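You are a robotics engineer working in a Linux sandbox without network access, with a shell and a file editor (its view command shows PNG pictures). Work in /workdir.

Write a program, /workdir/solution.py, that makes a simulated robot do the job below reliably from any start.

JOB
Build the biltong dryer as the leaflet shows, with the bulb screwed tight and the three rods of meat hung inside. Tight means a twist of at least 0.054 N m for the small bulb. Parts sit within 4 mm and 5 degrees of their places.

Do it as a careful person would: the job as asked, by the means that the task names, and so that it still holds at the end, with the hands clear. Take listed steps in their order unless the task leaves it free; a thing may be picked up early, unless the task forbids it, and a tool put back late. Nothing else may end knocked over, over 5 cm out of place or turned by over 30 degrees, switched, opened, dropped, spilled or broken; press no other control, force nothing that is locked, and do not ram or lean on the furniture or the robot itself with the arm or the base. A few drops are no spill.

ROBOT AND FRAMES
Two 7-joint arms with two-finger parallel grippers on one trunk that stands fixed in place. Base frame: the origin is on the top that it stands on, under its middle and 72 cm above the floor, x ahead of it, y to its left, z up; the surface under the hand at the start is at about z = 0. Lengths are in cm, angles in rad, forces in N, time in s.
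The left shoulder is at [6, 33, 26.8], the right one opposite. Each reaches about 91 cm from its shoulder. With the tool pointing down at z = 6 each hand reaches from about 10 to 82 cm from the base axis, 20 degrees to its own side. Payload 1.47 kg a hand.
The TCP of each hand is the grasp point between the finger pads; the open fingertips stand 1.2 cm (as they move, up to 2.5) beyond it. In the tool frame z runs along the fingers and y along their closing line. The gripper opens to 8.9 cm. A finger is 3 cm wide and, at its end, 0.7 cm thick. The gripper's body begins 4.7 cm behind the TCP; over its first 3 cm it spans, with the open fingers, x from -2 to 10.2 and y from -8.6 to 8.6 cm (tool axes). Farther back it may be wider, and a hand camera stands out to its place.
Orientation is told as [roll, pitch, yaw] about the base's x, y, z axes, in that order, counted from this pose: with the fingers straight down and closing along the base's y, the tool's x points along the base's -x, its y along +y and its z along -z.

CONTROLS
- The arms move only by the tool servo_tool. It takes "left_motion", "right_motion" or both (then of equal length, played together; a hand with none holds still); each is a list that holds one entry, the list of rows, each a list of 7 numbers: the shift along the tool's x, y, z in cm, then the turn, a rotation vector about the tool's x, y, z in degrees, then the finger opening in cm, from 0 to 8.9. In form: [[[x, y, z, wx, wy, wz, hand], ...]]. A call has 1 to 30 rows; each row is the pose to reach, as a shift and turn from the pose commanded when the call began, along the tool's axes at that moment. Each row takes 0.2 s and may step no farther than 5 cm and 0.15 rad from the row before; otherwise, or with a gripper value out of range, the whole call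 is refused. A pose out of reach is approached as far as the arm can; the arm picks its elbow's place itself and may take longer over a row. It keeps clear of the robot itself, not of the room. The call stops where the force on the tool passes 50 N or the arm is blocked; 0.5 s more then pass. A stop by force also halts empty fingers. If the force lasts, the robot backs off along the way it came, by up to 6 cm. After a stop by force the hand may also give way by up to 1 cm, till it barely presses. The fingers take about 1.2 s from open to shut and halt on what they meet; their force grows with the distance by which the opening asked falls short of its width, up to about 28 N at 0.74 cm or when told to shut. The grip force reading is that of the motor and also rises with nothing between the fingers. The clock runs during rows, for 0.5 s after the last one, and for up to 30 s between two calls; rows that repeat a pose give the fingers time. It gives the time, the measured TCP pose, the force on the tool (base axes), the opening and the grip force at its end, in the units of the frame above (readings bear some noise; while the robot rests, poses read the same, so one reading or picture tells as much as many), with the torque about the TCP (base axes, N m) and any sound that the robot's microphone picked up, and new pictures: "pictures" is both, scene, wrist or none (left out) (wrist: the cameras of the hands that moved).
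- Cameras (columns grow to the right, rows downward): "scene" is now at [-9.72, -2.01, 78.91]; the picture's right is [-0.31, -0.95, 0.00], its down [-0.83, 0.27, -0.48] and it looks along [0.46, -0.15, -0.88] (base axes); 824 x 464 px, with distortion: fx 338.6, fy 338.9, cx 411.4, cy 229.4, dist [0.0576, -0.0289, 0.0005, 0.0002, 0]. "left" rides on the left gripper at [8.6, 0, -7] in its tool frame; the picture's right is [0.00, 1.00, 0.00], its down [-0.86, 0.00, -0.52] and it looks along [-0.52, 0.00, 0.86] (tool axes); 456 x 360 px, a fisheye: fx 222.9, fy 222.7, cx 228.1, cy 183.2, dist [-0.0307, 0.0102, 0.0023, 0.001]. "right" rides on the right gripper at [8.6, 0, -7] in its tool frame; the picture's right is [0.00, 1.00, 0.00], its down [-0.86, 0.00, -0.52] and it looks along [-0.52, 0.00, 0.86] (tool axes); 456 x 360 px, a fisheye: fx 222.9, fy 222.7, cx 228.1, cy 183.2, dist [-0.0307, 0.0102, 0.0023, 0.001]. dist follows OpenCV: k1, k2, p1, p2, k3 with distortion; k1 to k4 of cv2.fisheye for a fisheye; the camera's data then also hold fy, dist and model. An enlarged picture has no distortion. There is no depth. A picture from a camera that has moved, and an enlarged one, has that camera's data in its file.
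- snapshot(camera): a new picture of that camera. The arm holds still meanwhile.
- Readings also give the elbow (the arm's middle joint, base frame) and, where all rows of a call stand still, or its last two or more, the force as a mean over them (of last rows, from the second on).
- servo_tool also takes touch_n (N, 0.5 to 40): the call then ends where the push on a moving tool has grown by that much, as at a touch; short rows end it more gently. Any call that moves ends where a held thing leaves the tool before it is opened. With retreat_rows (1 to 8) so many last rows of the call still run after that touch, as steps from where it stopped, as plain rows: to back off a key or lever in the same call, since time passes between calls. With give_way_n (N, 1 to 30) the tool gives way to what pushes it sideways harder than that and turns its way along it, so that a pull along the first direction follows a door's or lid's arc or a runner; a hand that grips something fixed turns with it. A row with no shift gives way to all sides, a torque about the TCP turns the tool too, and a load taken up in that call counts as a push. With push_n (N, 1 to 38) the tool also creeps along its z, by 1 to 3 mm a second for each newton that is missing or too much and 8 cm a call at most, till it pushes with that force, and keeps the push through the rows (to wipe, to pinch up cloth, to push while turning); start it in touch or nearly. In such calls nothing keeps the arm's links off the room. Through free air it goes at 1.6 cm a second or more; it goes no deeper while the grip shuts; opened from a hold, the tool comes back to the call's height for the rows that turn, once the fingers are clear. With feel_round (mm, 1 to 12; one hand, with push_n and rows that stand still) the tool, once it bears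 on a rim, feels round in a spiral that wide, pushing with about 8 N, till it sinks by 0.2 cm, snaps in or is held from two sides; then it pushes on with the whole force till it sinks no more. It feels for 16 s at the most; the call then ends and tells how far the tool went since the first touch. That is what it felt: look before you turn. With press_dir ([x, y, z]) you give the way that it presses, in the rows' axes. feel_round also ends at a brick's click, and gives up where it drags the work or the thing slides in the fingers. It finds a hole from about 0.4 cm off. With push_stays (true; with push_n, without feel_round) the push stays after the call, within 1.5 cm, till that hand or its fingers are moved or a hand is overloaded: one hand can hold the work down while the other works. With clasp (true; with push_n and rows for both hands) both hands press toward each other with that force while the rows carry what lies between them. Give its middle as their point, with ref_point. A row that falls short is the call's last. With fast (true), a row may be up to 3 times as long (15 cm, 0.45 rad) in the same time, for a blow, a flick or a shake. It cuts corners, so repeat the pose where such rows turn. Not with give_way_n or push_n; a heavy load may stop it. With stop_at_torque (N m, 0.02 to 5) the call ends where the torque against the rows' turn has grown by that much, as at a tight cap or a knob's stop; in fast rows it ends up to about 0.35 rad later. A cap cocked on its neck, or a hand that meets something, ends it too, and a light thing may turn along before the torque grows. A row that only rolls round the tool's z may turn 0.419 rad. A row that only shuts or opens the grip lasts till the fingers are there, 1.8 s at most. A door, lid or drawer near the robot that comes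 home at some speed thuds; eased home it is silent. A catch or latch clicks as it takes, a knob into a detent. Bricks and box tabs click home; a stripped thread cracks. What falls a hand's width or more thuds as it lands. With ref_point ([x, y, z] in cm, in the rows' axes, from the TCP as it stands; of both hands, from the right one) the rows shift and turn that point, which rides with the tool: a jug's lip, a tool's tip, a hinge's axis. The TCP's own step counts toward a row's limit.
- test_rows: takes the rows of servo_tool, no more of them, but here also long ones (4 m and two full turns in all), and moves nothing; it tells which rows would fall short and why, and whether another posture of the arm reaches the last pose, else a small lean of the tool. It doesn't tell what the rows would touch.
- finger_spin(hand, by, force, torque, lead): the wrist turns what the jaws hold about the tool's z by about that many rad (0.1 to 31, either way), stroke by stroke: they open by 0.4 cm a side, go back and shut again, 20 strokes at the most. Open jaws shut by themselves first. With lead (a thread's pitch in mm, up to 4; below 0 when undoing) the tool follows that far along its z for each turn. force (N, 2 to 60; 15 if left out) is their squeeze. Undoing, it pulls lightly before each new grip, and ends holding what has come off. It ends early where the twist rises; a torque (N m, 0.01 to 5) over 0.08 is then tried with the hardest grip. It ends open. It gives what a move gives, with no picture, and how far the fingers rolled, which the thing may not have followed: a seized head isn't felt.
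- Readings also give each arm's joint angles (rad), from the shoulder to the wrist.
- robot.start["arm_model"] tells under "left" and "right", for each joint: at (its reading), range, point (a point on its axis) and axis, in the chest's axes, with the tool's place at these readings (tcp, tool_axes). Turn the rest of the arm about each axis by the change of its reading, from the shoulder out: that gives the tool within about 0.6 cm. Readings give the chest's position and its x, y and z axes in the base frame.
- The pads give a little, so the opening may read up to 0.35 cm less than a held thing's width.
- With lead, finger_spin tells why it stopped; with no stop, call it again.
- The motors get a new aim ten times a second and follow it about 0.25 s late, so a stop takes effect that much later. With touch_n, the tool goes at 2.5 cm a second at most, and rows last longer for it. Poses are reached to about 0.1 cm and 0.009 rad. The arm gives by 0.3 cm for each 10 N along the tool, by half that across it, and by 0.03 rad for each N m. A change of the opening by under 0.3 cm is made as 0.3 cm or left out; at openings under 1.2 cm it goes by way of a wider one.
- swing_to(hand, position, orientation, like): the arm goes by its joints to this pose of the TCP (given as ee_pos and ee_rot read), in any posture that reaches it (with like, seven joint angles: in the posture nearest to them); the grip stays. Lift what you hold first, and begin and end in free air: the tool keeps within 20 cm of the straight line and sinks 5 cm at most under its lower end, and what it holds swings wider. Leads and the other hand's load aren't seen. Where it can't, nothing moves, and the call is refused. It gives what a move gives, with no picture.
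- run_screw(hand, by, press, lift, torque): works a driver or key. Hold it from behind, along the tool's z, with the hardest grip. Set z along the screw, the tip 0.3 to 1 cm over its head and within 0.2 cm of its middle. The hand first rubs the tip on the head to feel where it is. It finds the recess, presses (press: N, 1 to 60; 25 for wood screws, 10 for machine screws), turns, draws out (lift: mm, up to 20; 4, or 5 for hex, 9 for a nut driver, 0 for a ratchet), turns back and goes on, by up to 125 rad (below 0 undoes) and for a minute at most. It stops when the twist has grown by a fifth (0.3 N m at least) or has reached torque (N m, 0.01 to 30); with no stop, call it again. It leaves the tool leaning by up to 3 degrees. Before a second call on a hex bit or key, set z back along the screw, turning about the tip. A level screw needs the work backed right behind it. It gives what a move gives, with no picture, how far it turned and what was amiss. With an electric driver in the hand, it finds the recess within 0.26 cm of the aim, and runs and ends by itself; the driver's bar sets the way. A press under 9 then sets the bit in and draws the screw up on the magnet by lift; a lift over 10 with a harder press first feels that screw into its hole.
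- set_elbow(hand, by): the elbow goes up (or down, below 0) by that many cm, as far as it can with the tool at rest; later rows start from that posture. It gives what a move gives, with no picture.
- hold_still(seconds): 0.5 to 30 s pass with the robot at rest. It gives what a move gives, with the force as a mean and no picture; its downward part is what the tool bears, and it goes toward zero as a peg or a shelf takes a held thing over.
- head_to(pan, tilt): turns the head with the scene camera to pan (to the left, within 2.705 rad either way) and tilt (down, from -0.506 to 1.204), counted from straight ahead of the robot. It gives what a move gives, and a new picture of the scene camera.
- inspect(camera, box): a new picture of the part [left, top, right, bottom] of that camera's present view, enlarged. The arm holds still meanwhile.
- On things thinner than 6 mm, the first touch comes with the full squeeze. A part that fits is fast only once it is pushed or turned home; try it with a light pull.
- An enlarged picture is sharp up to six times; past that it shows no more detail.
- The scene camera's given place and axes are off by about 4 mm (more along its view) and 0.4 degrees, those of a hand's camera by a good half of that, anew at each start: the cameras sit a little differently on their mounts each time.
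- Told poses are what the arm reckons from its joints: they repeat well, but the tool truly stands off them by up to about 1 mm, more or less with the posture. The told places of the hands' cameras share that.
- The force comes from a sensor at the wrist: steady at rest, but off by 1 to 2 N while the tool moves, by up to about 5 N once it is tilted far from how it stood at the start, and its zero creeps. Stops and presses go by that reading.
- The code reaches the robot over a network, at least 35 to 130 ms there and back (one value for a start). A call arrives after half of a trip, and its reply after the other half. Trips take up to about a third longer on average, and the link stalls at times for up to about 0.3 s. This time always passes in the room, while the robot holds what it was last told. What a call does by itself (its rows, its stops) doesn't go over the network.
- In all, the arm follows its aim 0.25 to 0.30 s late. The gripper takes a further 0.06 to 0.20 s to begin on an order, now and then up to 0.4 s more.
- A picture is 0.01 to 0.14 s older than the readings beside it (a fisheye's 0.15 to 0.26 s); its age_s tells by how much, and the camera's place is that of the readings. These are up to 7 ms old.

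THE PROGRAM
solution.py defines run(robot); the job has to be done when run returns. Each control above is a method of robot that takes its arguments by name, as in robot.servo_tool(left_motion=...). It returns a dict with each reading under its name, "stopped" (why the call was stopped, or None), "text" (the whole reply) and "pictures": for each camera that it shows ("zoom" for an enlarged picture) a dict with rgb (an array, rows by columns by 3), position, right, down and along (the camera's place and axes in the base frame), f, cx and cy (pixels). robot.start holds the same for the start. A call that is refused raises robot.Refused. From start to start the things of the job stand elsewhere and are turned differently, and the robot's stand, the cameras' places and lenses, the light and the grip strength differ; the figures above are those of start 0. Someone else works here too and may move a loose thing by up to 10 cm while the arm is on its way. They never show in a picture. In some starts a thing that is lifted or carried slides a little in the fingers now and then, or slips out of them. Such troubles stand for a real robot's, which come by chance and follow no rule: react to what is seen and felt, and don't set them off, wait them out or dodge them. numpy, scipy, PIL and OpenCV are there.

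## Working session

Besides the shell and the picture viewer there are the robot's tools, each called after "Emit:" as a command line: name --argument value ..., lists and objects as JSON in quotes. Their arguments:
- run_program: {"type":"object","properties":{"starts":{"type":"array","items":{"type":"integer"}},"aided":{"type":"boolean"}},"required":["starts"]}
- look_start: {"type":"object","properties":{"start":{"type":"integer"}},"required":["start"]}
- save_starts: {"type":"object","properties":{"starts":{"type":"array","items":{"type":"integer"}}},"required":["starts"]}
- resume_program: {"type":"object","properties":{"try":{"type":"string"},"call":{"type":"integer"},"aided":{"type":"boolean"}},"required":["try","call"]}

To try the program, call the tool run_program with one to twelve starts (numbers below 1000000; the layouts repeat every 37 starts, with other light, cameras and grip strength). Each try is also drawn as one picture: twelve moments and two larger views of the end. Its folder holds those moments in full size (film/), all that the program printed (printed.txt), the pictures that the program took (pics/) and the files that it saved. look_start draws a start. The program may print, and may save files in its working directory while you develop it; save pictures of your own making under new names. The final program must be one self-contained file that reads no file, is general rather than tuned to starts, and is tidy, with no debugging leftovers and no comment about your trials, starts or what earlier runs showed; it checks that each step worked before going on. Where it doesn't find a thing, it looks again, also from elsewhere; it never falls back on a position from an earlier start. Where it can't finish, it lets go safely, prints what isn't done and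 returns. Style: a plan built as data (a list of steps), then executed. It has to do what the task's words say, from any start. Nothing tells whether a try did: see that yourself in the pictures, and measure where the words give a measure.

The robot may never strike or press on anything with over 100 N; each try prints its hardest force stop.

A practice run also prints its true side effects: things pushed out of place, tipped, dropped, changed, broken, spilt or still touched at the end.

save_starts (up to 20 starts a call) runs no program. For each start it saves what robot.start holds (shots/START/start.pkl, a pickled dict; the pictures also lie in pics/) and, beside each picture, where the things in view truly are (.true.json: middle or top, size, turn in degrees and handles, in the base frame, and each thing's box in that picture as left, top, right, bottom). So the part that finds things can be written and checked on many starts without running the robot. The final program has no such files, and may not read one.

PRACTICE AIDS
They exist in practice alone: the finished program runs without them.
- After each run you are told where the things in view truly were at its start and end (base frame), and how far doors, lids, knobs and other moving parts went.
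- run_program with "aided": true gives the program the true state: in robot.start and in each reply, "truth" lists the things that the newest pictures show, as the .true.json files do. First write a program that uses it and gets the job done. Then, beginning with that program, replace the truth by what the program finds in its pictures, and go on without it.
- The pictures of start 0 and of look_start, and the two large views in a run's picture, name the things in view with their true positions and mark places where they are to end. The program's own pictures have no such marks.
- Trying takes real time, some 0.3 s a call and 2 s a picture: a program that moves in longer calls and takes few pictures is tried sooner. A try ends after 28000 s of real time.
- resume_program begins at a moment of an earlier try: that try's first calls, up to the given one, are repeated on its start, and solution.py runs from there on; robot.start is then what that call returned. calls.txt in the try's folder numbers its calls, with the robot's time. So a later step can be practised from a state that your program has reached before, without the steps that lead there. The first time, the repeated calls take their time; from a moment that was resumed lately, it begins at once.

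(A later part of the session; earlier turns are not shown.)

```bash
cd /workdir && cat src/20_shapes.py src/25_gripper.py src/27_kit.py; cat dev/t45.py; ls runs/036_start16 | head -20
```

```text
# ---------------------------------------------------------------- shapes

SIDEWAYS, INWARD, AWAY, DOWNWARD = (1, 0), (-1, 1), (-1, 0.15), (0, -1)
WOOD, GREY, BLUE = (-0.5, -0.06), (-0.1, 0.06), (0.0, 0.4)


class Solid:
    """A convex lump, for hiding edges and for keeping clear."""

    def __init__(self, corners, glass=False):
        self.glass = glass
        hull = ConvexHull(np.asarray(corners, float))
        self.planes = np.unique(hull.equations.round(5), axis=0)
        self.corners = hull.points[hull.vertices]
        self.facets = hull.points[hull.simplices]
        self.middle = (hull.min_bound + hull.max_bound) / 2
        self.radius = float(np.linalg.norm(hull.points - self.middle, axis=1).max())

    def gap(self, points):
        return (points @ self.planes[:, :3].T + self.planes[:, 3]).max(axis=-1)

    def hides(self, points, eye):
        at_points = points @ self.planes[:, :3].T + self.planes[:, 3] + 0.02
        at_eye = self.planes[:, :3] @ eye + self.planes[:, 3] + 0.02
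        slope = at_eye - at_points
        crossing = -at_points / np.where(np.abs(slope) < 1e-9, 1e-9, slope)
        enters = np.where(slope < 0, crossing, 0).max(axis=1)
        leaves = np.where(slope >= 0, crossing, 1).min(axis=1)
        return (np.maximum(enters, 0) < np.minimum(leaves, 1)) & (at_eye.max() > 0)

    def skin(self, spacing=1.0):
        points = []
        for a, b, c in self.facets:
            count = math.ceil(max(map(np.linalg.norm, (b - a, c - a, c - b))) / (0.6 * spacing))
            steps = np.array([(i, j) for i in range(count + 1) for j in range(count + 1 - i)]) / count
            points.append(a + steps @ np.array([b - a, c - a]))
        points = np.vstack([self.corners] + points)
        return points[np.unique((points / spacing).round(), axis=0, return_index=True)[1]]


def rectangle(half_x, half_y, z, x=0.0, y=0.0, corner=0.0):
    """The corners of a level rectangle, anticlockwise, rounded off if asked."""
    points = []
    for quarter, (side_x, side_y) in enumerate(((1, 1), (-1, 1), (-1, -1), (1, -1))):
        for angle in (quarter + np.linspace(0, 1, 4 if corner else 1)) * PI / 2:
            points.append((x + side_x * (half_x - corner) + corner * math.cos(angle),
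                           y + side_y * (half_y - corner) + corner * math.sin(angle), z))
    return points


def circle(radius, z, count=24):
    return [(radius * math.cos(a), radius * math.sin(a), z) for a in np.arange(count) * 2 * PI / count]


def block(half_x, half_y, low, high, x=0.0, y=0.0, glass=False):
    return Solid(rectangle(half_x, half_y, low, x, y) + rectangle(half_x, half_y, high, x, y), glass)


class Shape:
    """A part's edges in short pieces, its round surfaces and its solids, in the part's own axes."""

    def __init__(self, piece=0.8):
        self.piece = piece
        self.pieces = np.zeros((0, 9))
        self.cones = []
        self.solids = []
        self.patches = []

    def cut(self, start, end):
        count = max(1, round(np.linalg.norm(np.subtract(end, start)) / self.piece))
        half = np.subtract(end, start) / count / 2
        return np.array([np.r_[start + half * (2 * k + 1), half] for k in range(count)])

    def line(self, start, end, facing=(0, 0, 0)):
        """An edge; with facing, it shows only from that side."""
        self.pieces = np.vstack([self.pieces, [np.r_[row, unit(facing)] for row in self.cut(start, end)]])

    def loop(self, points, facing=None):
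        """A closed edge; facing is (outward, upward) for a level, anticlockwise one."""
        for start, end in zip(points, points[1:] + points[:1]):
            outward = unit(np.cross(np.subtract(end, start), (0, 0, 1)))
            self.line(start, end, facing[0] * outward + (0, 0, facing[1]) if facing else (0, 0, 0))

    def ring(self, radius, z, facing=None):
        self.loop(circle(radius * 1.008, z, 24 if radius > 1 else 12), facing)

    def box(self, half_x, half_y, low, high, x=0.0, y=0.0):
        lower, upper = rectangle(half_x, half_y, low, x, y), rectangle(half_x, half_y, high, x, y)
        self.loop(lower, SIDEWAYS)
        self.loop(upper)
        for start, end in zip(lower, upper):
            self.line(start, end)
        self.solids.append(Solid(lower + upper))

    def lathe(self, *profile, frame=np.eye(4)):
        """A convex round body about the frame's z, from (radius, z) pairs."""
        self.cones += [(frame, *pair) for pair in zip(profile, profile[1:])]
        self.solids.append(Solid(apply(frame, [point for radius, z in profile for point in circle(radius, z, 20)])))

    def paint(self, tint, points):
        """Points of the upper side whose colour lies in that range from warm to cool."""
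        self.patches += [(tint, point) for point in points]

    def include(self, other, pose):
        pieces = (other.pieces.reshape(-1, 3) @ pose[:3, :3].T).reshape(-1, 9)
        self.pieces = np.vstack([self.pieces, pieces + np.r_[pose[:3, 3], np.zeros(6)]])
        self.cones += [(pose @ frame, *ends) for frame, *ends in other.cones]
        self.patches += [(tint, apply(pose, point)) for tint, point in other.patches]
        self.solids += [Solid(apply(pose, solid.corners), solid.glass) for solid in other.solids]

    def edges(self, eye):
        """Middles and half spans of the pieces and outlines that face an eye."""
        facing = self.pieces[:, 6:]
        shows = ((unit(eye - self.pieces[:, :3]) * facing).sum(axis=1) > 0.12) | ~facing.any(axis=1)
        found = [self.pieces[shows, :6]]
        for frame, (r0, z0), (r1, z1) in self.cones:
            x, y, z = apply(inverse(frame), eye)
            cosine = (r0 + (r1 - r0) * (z - z0) / (z1 - z0)) / max(math.hypot(x, y), 1e-6)
            for side in (-1, 1) if abs(cosine) < 1 else ():
                spoke = frame @ turn(z=math.atan2(y, x) + side * math.acos(cosine))
                found.append(self.cut(*apply(spoke, [(r0, 0, z0), (r1, 0, z1)])))
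        found = np.vstack(found)
        return found[:, :3], found[:, 3:]

    def skin(self):
        return np.vstack([solid.skin() for solid in self.solids])

    def corners(self):
        return np.vstack([solid.corners for solid in self.solids])

def prism(half_x, outline):
    """A solid from an outline in y and z."""
    return Solid([(x, y, z) for x in (-half_x, half_x) for y, z in outline])


def finger_reach(opening):
    """How far the fingertips stand beyond the TCP."""
    return math.sqrt(5.5 ** 2 - (opening / 2 - 0.9) ** 2) - 3.0


@functools.cache
def gripper_solids(opening):
    """The two pads, then the rest of the hand, in the tool's axes."""
    pad, tip = opening / 2, finger_reach(opening)
    solids = [prism(1.55, [(side * (pad + y), tip + z) for y, z in ((0, 0), (0.7, 0), (0.8, -3.8), (0, -3.8))])
              for side in (-1, 1)]
    for side in (-1, 1):
        rib = ((0.7, -0.6), (1.2, -1.3), (1.8, -3.7), (3.3, -5.8), (0.7, -5.8))
        elbow = ((pad + 0.5, tip - 4.2), (pad + 3.3, tip - 5.8), (pad + 4.1, tip - 7.6), (4.0, -10.0), (1.5, -7.6))
        solids += [prism(0.8, [(side * (pad + y), tip + z) for y, z in rib]),
                   prism(1.5, [(side * y, z) for y, z in elbow])]
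    solids.append(Solid(rectangle(2.2, 3.5, -4.7) + rectangle(2.6, 5.5, -8) + rectangle(3.8, 5.5, -15, corner=2)))
    solids.append(block(1.15, 1.5, -11.9, -8.1, x=-4.55))
    solids.append(block(1.6, 1.6, -9.6, -5.6, x=9.0))
    solids.append(block(3.5, 1.6, -13, -9, x=6.5))
    solids.append(Solid(circle(5, -15, 12) + circle(5.5, -28, 12)))
    return solids


@functools.cache
def gripper_skin(opening):
    solids = gripper_solids(opening)
    fine = solids[:3] + solids[4:5]
    return np.vstack([solid.skin(0.5) for solid in fine] + [solid.skin(1.2) for solid in solids[3:]])


def clearance(points, poses, obstacles, enough=3.0, too_little=0.0):
    """The least gap between points that ride through the poses and the obstacles, up to enough."""
    least = enough
    for pose in poses:
        moved = apply(pose, points)
        low, high = moved.min(axis=0), moved.max(axis=0)
        for place, solid, bounds in obstacles:
            if (bounds[0] - least < high).all() and (bounds[1] + least > low).all():
                near = moved[((moved > bounds[0] - least) & (moved < bounds[1] + least)).all(axis=1)]
                if len(near):
                    least = min(least, solid.gap(apply(place, near)).min())
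        if least < too_little:
            break
    return least


def as_obstacles(placed):
    corners = [apply(pose, solid.corners) for pose, solid in placed]
    return [(inverse(pose), solid, (points.min(axis=0), points.max(axis=0)))
            for (pose, solid), points in zip(placed, corners)]

# ---------------------------------------------------------------- the kit's parts, each standing on z = 0

MAT = 0.7
DECK = 2.4
POCKET_Y, SLOT_Y, GROOVE, NOTCH = 6.8, 11.51, 5.5, 3.2
BOARD_TOP, NOTCH_DEPTH = 14.8, 1.4


def base_shape():
    shape = Shape(1.0)
    shape.box(7.58, 13.4, 0.1, DECK)
    shape.solids = [block(7.58, 13.4, 0, DECK - 0.25)]
    for side in (-1, 1):
        for y, half_x, half_y in ((POCKET_Y, 4.575, 2.875), (SLOT_Y, 6.55, 0.635)):
            shape.loop(rectangle(half_x + 0.2, half_y + 0.2, DECK, y=side * y))
            shape.loop(rectangle(half_x, half_y, DECK - 0.22, y=side * y), INWARD)
    shape.lathe((2.22, DECK), (2.22, 2.8), (2.08, 3.0))
    shape.lathe((1.3, 3.0), (1.3, 4.4))
    for radius, z, facing in ((2.22, DECK, SIDEWAYS), (2.22, 2.8, None), (1.3, 4.4, None), (0.84, 4.4, None)):
        shape.ring(radius, z, facing)
    shape.paint(WOOD, rectangle(6, 2, DECK))
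    shape.paint(GREY, circle(1.6, DECK + 0.6, 4))
    return shape


def bulb_shape():
    shape = Shape(0.4)
    shape.lathe((0.25, 0), (0.68, 0.3), (0.68, 1.35))
    shape.lathe((0.88, 1.35), (1.28, 2.05), (1.28, 3.85), (0.63, 4.9))
    for radius, z, facing in ((1.28, 2.05, SIDEWAYS), (1.28, 3.85, AWAY), (0.63, 4.9, (-1, -0.3))):
        shape.ring(radius, z, facing)
    shape.paint(GREY, circle(0.7, 4.0, 4))
    return shape


def guard_shape():
    shape = Shape(0.7)
    shape.lathe((2.57, 0), (2.57, 6.1), (2.28, 6.6))
    for radius, z, facing in ((2.57, 0, DOWNWARD), (2.4, 0, DOWNWARD), (2.57, 0.1, SIDEWAYS), (2.57, 1.2, SIDEWAYS),
                              (2.57, 5.62, SIDEWAYS), (2.28, 6.6, None)):
        shape.ring(radius, z, facing)
    shape.paint(GREY, circle(1.0, 2.0, 3) + circle(1.2, 3.5, 4) + circle(1.2, 5.0, 4))
    return shape


def dish_shape():
    shape = Shape(0.8)
    shape.loop(rectangle(4.3, 2.6, 0, corner=0.6), (-1, -0.3))
    shape.loop(rectangle(4.5, 2.8, 0.4, corner=0.78), SIDEWAYS)
    shape.loop(rectangle(4.5, 2.8, 2.6, corner=0.78))
    shape.loop(rectangle(4.3, 2.6, 2.6, corner=0.58))
    shape.paint(GREY, rectangle(3.5, 1.8, 2.6) + rectangle(1.2, 1.8, 2.6))
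    shape.solids = [block(4.3, 2.6, 0, 0.2), block(4.3, 2.6, 0.2, 2.6, glass=True)]
    for side in (-1, 1):
        shape.solids += [block(4.2, 0.1, 0, 2.6, y=side * 2.7), block(0.1, 2.5, 0, 2.6, x=side * 4.4)]
    return shape


def board_shape():
    """Its grooves face -x."""
    shape, top, seat = Shape(0.7), BOARD_TOP, BOARD_TOP - NOTCH_DEPTH
    for side in (-1, 1):
        inner, near, far, end = (side * y for y in (NOTCH + 0.74, GROOVE - 0.185, GROOVE + 0.185, 6.48))
        shape.loop([(0.6, inner, top), (0.6, end, top), (-0.6, end, top), (-0.6, far, top), (-0.06, far, top),
                    (-0.06, near, top), (-0.6, near, top), (-0.6, inner, top)])
        shape.loop(rectangle(0.6, NOTCH / 2 - 0.74, top, y=side * NOTCH / 2))
        shape.solids += [block(0.6, NOTCH / 2 - 0.74, seat, top, y=side * NOTCH / 2),
                         block(0.6, abs(end - inner) / 2, seat, top, y=(end + inner) / 2)]
        for y in (near, far):
            shape.line((-0.6, y, 0), (-0.6, y, top), (-1, 0, 0))
        x = side * 0.6
        for y in (-6.48, 6.48):
            shape.line((x, y, 0), (x, y, top))
        for y in (-NOTCH, 0, NOTCH):
            notch = [(x, y + across, z) for across, z in ((-0.74, top), (-0.46, top - 0.45), (-0.46, seat),
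                                                          (0.46, seat), (0.46, top - 0.45), (0.74, top))]
            for start, stop in zip(notch, notch[1:]):
                shape.line(start, stop, (side, 0, 0))
    shape.loop(rectangle(0.6, 6.48, 0), SIDEWAYS)
    shape.solids.append(block(0.6, 6.48, 0, seat))
    shape.paint(WOOD, [(0, y, top) for y in (-4.8, -1.6, 1.6, 4.8)])
    return shape


def pane_shape():
    shape = Shape(1.0)
    shape.box(0.4, 10.66, 11.92, 13.4)
    for side in (-1, 1):
        for y, half in ((10.66, 0.4), (11.35, 0.15)):
            for x in np.linspace(-half, half, 5)[:-1]:
                shape.line((x, side * y, 13.4), (x + half / 2, side * y, 13.4))
        for x in (-0.15, 0.15):
            shape.line((x, side * 11.35, 0), (x, side * 11.35, 13.4), (0, side, 0))
        shape.line((0, side * 11.35, 0), (0, side * 11.35, 13.4), (0, -side, 0))
    shape.line((0, -11.35, 0), (0, 11.35, 0), (0, 0, 1))
    shape.paint(WOOD, [(0, y, 13.4) for y in (-9, -3, 3, 9)])
    shape.solids.append(block(0.15, 11.35, 0, 13.4, glass=True))
    return shape


ROD_AXIS = 9.6


def rod_shape():
    shape, frame = Shape(1.0), shift(z=ROD_AXIS) @ turn(x=PI / 2)
    shape.lathe((0.4, -12), (0.4, 12), frame=frame)
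    for side in (-1, 1):
        for radius, y in ((0.4, 12), (0.5, 8.4), (0.5, 5.3)):
            shape.loop(list(apply(frame, circle(radius, side * y, 8))))
        shape.solids += [block(0.45, 0.95, 0, 8.0, y=side * y) for y in (5.3, 8.4)]
    shape.paint(GREY, [(0, y, ROD_AXIS) for y in (-9, -3, 3, 9)])
    return shape


def lid_shape():
    shape = Shape(1.0)
    shape.box(7.4, 13.0, 0, 1.6)
    shape.lathe((2.75, 1.6), (2.75, 3.2))
    for radius, z, facing in ((2.75, 1.6, SIDEWAYS), (2.75, 3.2, None), (2.33, 3.2, None)):
        shape.ring(radius, z, facing)
    shape.paint(WOOD, rectangle(6, 11, 1.6) + rectangle(5, 4, 1.6))
    shape.paint((-0.1, 0.4), circle(2.2, 3.2, 8))
    return shape


def fan_shape():
    shape = Shape(0.7)
    shape.lathe((2.15, 0), (2.15, 1.35))
    shape.lathe((2.79, 1.35), (2.79, 2.85), (2.6, 3.0))
    for radius, z, facing in ((2.15, 0, SIDEWAYS), (2.15, 0, DOWNWARD), (2.79, 1.35, SIDEWAYS), (2.79, 1.35, DOWNWARD),
                              (2.79, 2.82, AWAY)):
        shape.ring(radius, z, facing)
    for radius in (2.42, 1.83, 1.4, 0.96, 0.57):
        shape.ring(radius, 3.0)
    shape.paint((-0.1, 0.15), circle(1.5, 3.0, 6))
    return shape


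def rack_shape():
    shape = Shape(1.5)
    shape.box(16.2, 13.8, 0, MAT - 0.15)
    shape.box(8.45, 12.6, MAT - 0.15, 3.05, x=7.9)
    shape.solids.append(block(1.2, 1.2, MAT, 2.1, x=-4.4, y=-4.0))
    shape.paint(BLUE, rectangle(6, 12, MAT, x=-8) + rectangle(2, 6, MAT, x=-8) + rectangle(5, 10, 3.1, x=8))
    return shape


def stand_shape():
    shape = Shape(1.5)
    shape.box(16.25, 13.75, 0, MAT - 0.1, x=-0.15)
    for side in (-1, 1):
        shape.box(6.15, 0.6, MAT - 0.1, 14.05, x=9.15, y=side * SLOT_Y)
    shape.paint(BLUE, rectangle(2.1, SLOT_Y, 14.2, x=9.2) + rectangle(5, 1.5, MAT, x=9.2) + rectangle(6, 9, MAT, x=-4))
    return shape


def leaflet_shape():
    shape = Shape(2.0)
    face = [(-9.6, 21.1, 0.2), (-9.6, -21.1, 0.2), (5.7, -21.1, 26.5), (5.7, 21.1, 26.5)]
    shape.loop(face)
    shape.paint(GREY, [(0.58 * z - 9.6, y, z) for z in (2, 13, 24) for y in range(-19, 20, 4)])
    shape.solids.append(Solid(face + rectangle(9.6, 21.1, 0)))
    return shape
exec(open('/workdir/dev/st.py').read())
ims=[]
for run,n in [a.split(':') for a in sys.argv[2:]]:
    s=shot(run,int(n)); im=s['data']['rgb'][...,::-1].copy(); im=cv2.resize(im,None,fx=456/im.shape[1],fy=456/im.shape[1])
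    cv2.putText(im,run+' '+n,(4,14),0,.45,(0,255,255)); ims.append(im)
sheet(ims,int(sys.argv[1]))
calls.txt
film
film.png
log.txt
pics
printed.txt
shot_001.pkl
shot_002.pkl
shot_003.pkl
shot_004.pkl
shot_005.pkl
shot_006.pkl
shot_007.pkl
shot_008.pkl
shot_009.pkl
shot_010.pkl
shot_011.pkl
shot_012.pkl
shot_013.pkl
shot_014.pkl
```

```bash
cd /workdir && cat src/45_kinds.py src/50_bench.py
```

```text
# ---------------------------------------------------------------- kinds of things

FLAT = (1, 1, 0.05, 0.002, 0.002, 0.05)
LOOSE = (1, 1, 0.4, 0.12, 0.12, 0.1)
SEATED = (0.4, 0.4, 0.15, 0.02, 0.02, 0.02)
TIPPING_STEP = 0.15


@dataclass(eq=False)
class Kind:
    """turns is how often the shape repeats in a full turn (0: round); a holder has contents, with their poses in it;
    match is the least rating at which such a thing counts as found; tipping is how far it may be tipped about its
    x and y and still be taken."""
    name: str
    shape: Shape
    turns: int
    doubt: tuple
    floor: float = 0.0
    contents: tuple = ()
    match: float = 0.085
    tipping: tuple = (0.0, 0.0)

    @property
    def top(self):
        return shift(z=self.shape.corners[:, 2].max())

    @property
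    def flip(self):
        """The change that stands such a thing on its head, or back on its feet."""
        return self.top @ turn(y=PI)

    def likenesses(self):
        """The turns that leave such a thing looking the same."""
        count = self.turns or 24
        return [turn(z=2 * PI * k / count) for k in range(count)]

    def nearest_alike(self, pose, other):
        """Of the poses that look like this one, the one turned most like the other."""
        return min((pose @ likeness for likeness in self.likenesses()),
                   key=lambda alike: np.linalg.norm(difference(alike, other)[3:]))

    def attitudes(self):
        """How such a thing may lie tipped after a fall."""
        about_x, about_y = (round(most / TIPPING_STEP) for most in self.tipping)
        poses = []
        for i, j in itertools.product(range(-about_x, about_x + 1), range(-about_y * (self.turns == 1), about_y + 1)):
            if 0 < math.hypot(i, j) < max(about_x, about_y) + 0.5:
                lean = turn(i * TIPPING_STEP, j * TIPPING_STEP)
                corners = apply(lean, self.shape.corners)
                poses.append(shift(*-corners[:, :2].mean(axis=0), -corners[:, 2].min()) @ lean)
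        return poses


BASE = Kind('base', base_shape(), 2, FLAT)
BULB = Kind('bulb', bulb_shape(), 0, SEATED)
GUARD = Kind('guard', guard_shape(), 0, LOOSE, MAT / 2, tipping=(0, PI))
DISH = Kind('dish', dish_shape(), 2, LOOSE, MAT / 2, tipping=(1.65, 1.2))
BOARD = Kind('end board', board_shape(), 1, SEATED, tipping=(0.3, 1.05))
PANE = Kind('pane', pane_shape(), 2, SEATED, tipping=(0.3, 1.05))
ROD = Kind('rod', rod_shape(), 2, (0.4, 0.4, 0.15, 0.02, 0, 0.02))
LID = Kind('lid', lid_shape(), 2, (1, 1, 0.4, 0.04, 0.04, 0.1), MAT, tipping=(0.9, 0.9))
FAN = Kind('fan', fan_shape(), 0, LOOSE, MAT / 2, tipping=(0, PI))
LEAFLET = Kind('leaflet', leaflet_shape(), 1, FLAT)
RACK = Kind('rack', rack_shape(), 1, FLAT, match=0.07, contents=(
    (BULB, shift(-4.4, -4.0, 0.8)), (PANE, shift(1.0, 0, MAT)), (PANE, shift(5.2, 0, MAT)),
    (BOARD, shift(9.6, 0, MAT)), (BOARD, shift(14.2, 0, MAT))))
STAND = Kind('rod stand', stand_shape(), 1, FLAT, match=0.07, contents=tuple(
    (ROD, shift(x, 0, 3.6)) for x in (5.0, 9.2, 13.4)))


class Thing(Body):
    """Its riders stand in or on it and go where it goes. Its guesses are where searches for it have ended so far."""

    def __init__(self, kind, pose=np.eye(4), holder=None):
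        super().__init__(kind.shape, pose)
        self.kind, self.holder, self.tried_grips, self.guesses = kind, holder, [], []
        self.built = self.lost = self.handled = False
        self.riders = [Thing(member, pose @ seat, self) for member, seat in kind.contents]

    def doubt(self, spread):
        super().doubt(spread)
        if spread is not FIXED and not self.kind.turns:
            self.spread[5] = 0

    @property
    def corners(self):
        return apply(self.pose, self.shape.corners)

    @property
    def group(self):
        return [self] + self.riders

    def whole(self):
        """A stand-in that has the shape of this thing with its riders."""
        stand_in = copy.copy(self)
        stand_in.shape = Shape()
        for member in self.group:
            stand_in.shape.include(member.shape, inverse(self.pose) @ member.pose)
        stand_in.doubt(self.kind.doubt)
        return stand_in

    def suppose(self, pose):
        """Puts a stand-in at the pose, to be fitted from there."""
        self.pose = pose
        self.doubt(LOOSE if tipped(pose) else self.kind.doubt)

    def odds(self, pose):
        """How likely it is there: less so tipped, far from where it fell, or where it has been sought in vain."""
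        letdowns = sum(distance(pose, guess) < 2.5 and alignment(pose, guess) > 0.85 for guess in self.guesses)
        rolled = np.linalg.norm(pose[:2, 3] - self.pose[:2, 3]) if self.handled and not self.guesses else 0.0
        return 0.5 ** (tipped(pose) + letdowns) / (1 + (rolled / 20) ** 2)

    def move_to(self, pose):
        motion = pose @ inverse(self.pose)
        for member in self.group:
            member.pose = motion @ member.pose

    def ride(self, holder):
        if self.holder:
            self.holder.riders.remove(self)
        if holder:
            holder.riders.append(self)
        self.holder = holder


# ---------------------------------------------------------------- the bench: what stands where

TABLE = ((-2, 72), (-78, 78))
TABLE_TOP, WALL = block(200, 200, -10, 0), block(200, 10, 0, 100, y=-10)
PARKED, OVER_ALL, OVER_PARTS = 36.0, 31.0, 22.0
WALL_BEHIND_STAND, WALL_BESIDE_BASE = 17.5, 53.0
# Ways round: how far to go straight at first, and how far to swing out.
DETOURS = ((0, 0), (0, -7), (0, -14), (10, 0), (0, 8))
SLACK = (0.04, 0.04, 0.04, 0.001, 0.001, 0.001)
WANTED = (RACK, STAND, LEAFLET, LID, FAN, DISH, DISH, GUARD)
# Views for the left hand, mirrored for the right: offset from the base's middle, bearing, elevation, distance.
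FIRST_VIEWS = (((0, 0, 2), -1.3, 1.1, 32), ((0, 27, 0), -PI / 2, 1.15, 41), ((20, 36, 0), 0, 1.2, 41),
               ((-2, 38, 0), PI / 2, 1.3, 41), ((0, 0, 2), 1.3, 1.0, 32))
MORE_VIEWS = (((-10, 25, 0), 0, 1.05, 43), ((30, 40, 0), -PI / 2, 1.3, 41), ((5, 55, 0), -0.8, 1.2, 41),
              ((-12, 55, 0), 0, 1.05, 43), ((10, 25, 0), 0.8, 1.3, 41))


class GiveUp(Exception):
    """The job cannot go on."""


class Mishap(Exception):
    """This attempt at a step has failed."""


def robot_mounts():
    shape = Shape()
    for y in (33, -33):
        shape.lathe((6.5, 0), (6.5, 1.2), frame=shift(6, y))
        shape.lathe((4.8, 1.2), (4.8, 32), frame=shift(6, y))
    shape.lathe((5.2, 0), (5.2, 4.6))
    shape.solids += [block(10, 3, 4.5, 9.2, x=-2.3), Solid(rectangle(2.2, 1.8, 9) + rectangle(2.2, 1.8, 72, x=-13))]
    return Body(shape, np.eye(4))


def as_told(picture):
    """The same picture, with nothing about its camera left to adjust."""
    return Picture(picture.data, Estimate(picture.mount.pose), None, picture.screens)


class Bench:
    def __init__(self, robot):
        self.robot = robot
        self.hands = [Hand(robot, 'left'), Hand(robot, 'right')]
        self.scene = Camera(robot, 'scene', (0.5, 0.5, 1.0, 0.008, 0.008, 0.008))
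        self.mounts = robot_mounts()
        self.wall = TABLE[1][0]
        self.base = Thing(BASE)
        self.things = []
        self.safe_height = OVER_ALL

    def all(self, kind):
        return [thing for thing in self.things if thing.kind is kind]

    def other(self, hand):
        return self.hands[1 - self.hands.index(hand)]

    def scenery(self, *without):
        return [self.mounts] + [thing for thing in self.things if thing not in without]

    def obstacles(self, hand, *without):
        placed = [entry for body in self.scenery(*without) for entry in body.placed()]
        return as_obstacles(placed + self.other(hand).arm() + [(np.eye(4), TABLE_TOP), (shift(y=self.wall), WALL)])

    def take(self, camera, points=None):
        return camera.take(points, [entry for hand in self.hands for entry in hand.arm()])

    def routes(self, hand, start, goal, points, obstacles):
        """Ways to the goal on which the points, riding with the tool, pass everything: low and roomy ones first."""
        for margin in (1.5, 0.5):
            detours = list(DETOURS if distance(start, goal) > 15 else DETOURS[:1])
            for height in max(self.safe_height, min(start[2, 3], goal[2, 3])) + np.arange(0, 40, 2.0):
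                for detour in list(detours):
                    rise, across, fall = hand.way(start, goal, height, *detour)
                    tested = [across[-1], *across[bool(detour[0]):]]
                    if clearance(points, tested, obstacles, margin + 0.1, margin) > margin:
                        detours.remove(detour)
                        yield [start] + rise + across + fall

    def ways(self, hand, goal, points, obstacles):
        """The routes from here that the arm can make."""
        return filter(hand.reaches, self.routes(hand, hand.aim, goal, points, obstacles))

    def travel(self, hand, goal, points, obstacles):
        """Follows the first way to the goal; where the arm gets stuck after all, goes back and follows the next."""
        for way in self.ways(hand, goal, points, obstacles):
            if hand.cruise(way, self.wall):
                return True
            say(hand, '   travel stop')  #DBG
            if not ((hand.fell_short or hand.blocked) and hand.retrace(way)):
                break
        print('   travel not possible', hand.side, where(goal @ inverse(DOWN)))  #DBG
        return False

    def visit(self, hand, goal):
        """Takes the empty hand to a pose. Returns whether it got there."""
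        return self.travel(hand, goal, gripper_skin(hand.opening), self.obstacles(hand))

    def view(self, hand, offset, bearing, elevation, reach):
        target = self.base.pose[:3, 3] + np.multiply(offset, (1, hand.outward, 1))
        return self.visit(hand, hand.viewpoint(target, bearing * hand.outward, elevation, reach))

    def park(self, hand):
        """Puts the hand aside, high up, where its camera sees the base between the fingers, and unwinds the arm."""
        x, y = self.base.pose[:2, 3] + (0, 35 * hand.outward)
        aheads = [hand.shoulder[0] + math.sqrt(max(radius ** 2 - (y - hand.shoulder[1]) ** 2, 18 ** 2))
                  for radius in (28, 32, 37)]
        goals = [tool_pose((ahead, y, PARKED), math.atan2(-35 * hand.outward, x - ahead), -0.35) for ahead in aheads]
        there = any(separation(hand.pose, goal, 15) < 3 for goal in goals)
        if not (there or any(self.visit(hand, goal) for goal in goals)):
            hand.line(shift(z=max(0.0, PARKED - hand.aim[2, 3])) @ hand.aim)
            if hand.pose[2, 3] < OVER_ALL or not hand.swing(goals[0]):
                raise GiveUp(f'the {hand.side} hand cannot get out of the way')
        if hand.wound and hand.swing(hand.aim):
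            hand.raise_elbow()
        if hand.opening != OPEN:
            hand.grip(OPEN)

    def seek(self, thing, pictures, area=TABLE, attitudes=()):
        """Puts the thing where it matches the pictures best, clear of all others, upright or in one of the attitudes.
        Returns whether it matches anywhere."""
        kind, stand_in, scenery = thing.kind, thing.whole(), self.scenery(*thing.group)
        others = as_obstacles([entry for body in scenery for entry in body.placed()])
        upper = kind.shape.skin[kind.shape.skin[:, 2] > 0.6 * kind.shape.skin[:, 2].max()]
        footprint = np.vstack([upper * (1, 1, share) + (0, 0, 0.8) for share in (0.4, 1.0)])
        spots = search(stand_in.shape, pictures, scenery, area, kind.floor, kind.turns, attitudes)
        spots.sort(key=lambda spot: -spot[0])
        twins = [other.pose @ kind.top for other in self.all(kind) if other is not thing]
        spots = [(score, pose) for score, pose in spots if all(distance(pose @ kind.top, twin) > 3 for twin in twins)]
        matches, lengthwise = [], (0, 0.15 * kind.shape.corners[:, 1].max(), 0, 0, 0, 0)
        # A tipped thing leans on others, and is so easily imagined that it has to fit better.
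        for is_tipped, count, overlap, least in ((False, 3, 0.05, 0.0), (True, 24, 1.0, 0.42)):
            possible = ((score, pose) for score, pose in spots if tipped(pose) == is_tipped and score > kind.match
                        and clearance(footprint, [pose], others, 0.0) > -overlap)
            for score, pose in itertools.islice(possible, count):
                stand_in.suppose(pose)
                adjust([stand_in], pictures, scenery, WIDE)
                share = locate(stand_in, pictures, lengthwise, scenery, 1, 0)
                print('   cand', kind.name, '%.2f %.2f' % (score, share), where(stand_in.pose))  #DBG
                buried = is_tipped and clearance(kind.top[None, :3, 3] / 2, [stand_in.pose], others) < 0
                if score * share > kind.match and share > least and not buried:
                    matches.append((thing.odds(stand_in.pose) * score * share ** 2, stand_in.pose))
        if matches:
            thing.move_to(kind.nearest_alike(max(matches, key=lambda match: match[0])[1], thing.pose))
            self.things += [member for member in thing.group if member not in self.things]
        return bool(matches)

    def landings(self, thing):
        """How a thing may have come to rest after a fall: upright on something near, or tipped, on the table or on
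        something low."""
        tops, grounds = {2}, {0}
        for pose, solid in (entry for other in self.things if other not in thing.group for entry in other.placed()):
            corners = apply(pose, solid.corners)
            (*low, _), (*high, top) = corners.min(axis=0), corners.max(axis=0)
            aside = np.abs(np.clip(thing.pose[:2, 3], low, high) - thing.pose[:2, 3]).max()
            if aside < 8 and 2 < top < OVER_PARTS:
                tops.add(round(top - thing.kind.floor))
            if aside < 1 and 2 < top < 4 and solid.radius > 8:
                grounds.add(round(top - thing.kind.floor))
        return ([shift(z=top) for top in sorted(tops)]
                + [shift(z=ground) @ attitude for ground in grounds for attitude in thing.kind.attitudes()])

    def find_base(self):
        for pan, tilt_down in ((None, None), (0.0, 1.1), (-0.5, 1.0), (0.5, 1.0)):
            if pan is not None:
                self.scene.point(pan, tilt_down)
            if self.seek(self.base, [as_told(self.take(self.scene))], ((10, 60), (-45, 45))):
                return
        raise GiveUp('the base is nowhere to be seen')

    def calibrate(self, pictures):
        """Finds how the cameras sit on their mounts, from their views of the base."""
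        base = self.base
        base.doubt(FLAT)
        for span in (2.4, 2.4, 0.8):
            for picture in pictures:
                seen, view = Body(base.shape, base.pose, (1, 1, 1, 0.008, 0.008, 0.02)), as_told(picture)
                locate(seen, [view], (span, span, span, 0, 0, 0), tries=4)
                picture.slack = Estimate(np.eye(4), SLACK)
                picture.slack.pose = inverse(view.pose) @ base.pose @ inverse(seen.pose) @ view.pose
            adjust([base], pictures)
            print('calib', where(base.pose), [('%.2f' % support(base, [p])[0], np.abs(difference(np.eye(4), p.slack.pose)[:3]).max().round(2).item()) for p in pictures])  #DBG
        for estimate in (base, self.scene.mount, *(hand.camera.mount for hand in self.hands)):
            estimate.doubt(FIXED)

    def tour(self, views):
        """Lets each hand look round its side. Returns the close pictures of the base and the wide ones."""
        close, wide = [], []
        self.park(self.hands[1])
        for hand in self.hands:
            for offset, bearing, elevation, reach in views:
                if self.view(hand, offset, bearing, elevation, reach):
                    if reach < 35:
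                        close.append(self.take(hand.camera, self.base.corners))
                    else:
                        wide.append(self.take(hand.camera))
            self.park(hand)
            close.append(self.take(hand.camera, self.base.corners))
        return close + [self.take(self.scene, self.base.corners)], wide + [self.take(self.scene)]

    def fence(self):
        """Allows for a wall on the right, just beyond the things that stand there."""
        stands = self.all(STAND)
        wall = stands[0].pose[1, 3] - WALL_BEHIND_STAND if stands else self.base.pose[1, 3] - WALL_BESIDE_BASE
        self.wall = min(wall, *(thing.corners[:, 1].min() - 0.3 for thing in self.things))

    def survey(self):
        self.find_base()
        self.fence()
        close, wide = self.tour(FIRST_VIEWS)
        self.calibrate(close)
        missing = [thing for thing in map(Thing, WANTED) if not self.seek(thing, wide)]
        self.fence()
        if missing:
            wide += self.tour(MORE_VIEWS)[1]
            for thing in missing:
                self.seek(thing, wide)
            self.fence()
        self.safe_height = 0.0 if all(map(self.all, (RACK, STAND, LEAFLET))) else OVER_ALL
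```

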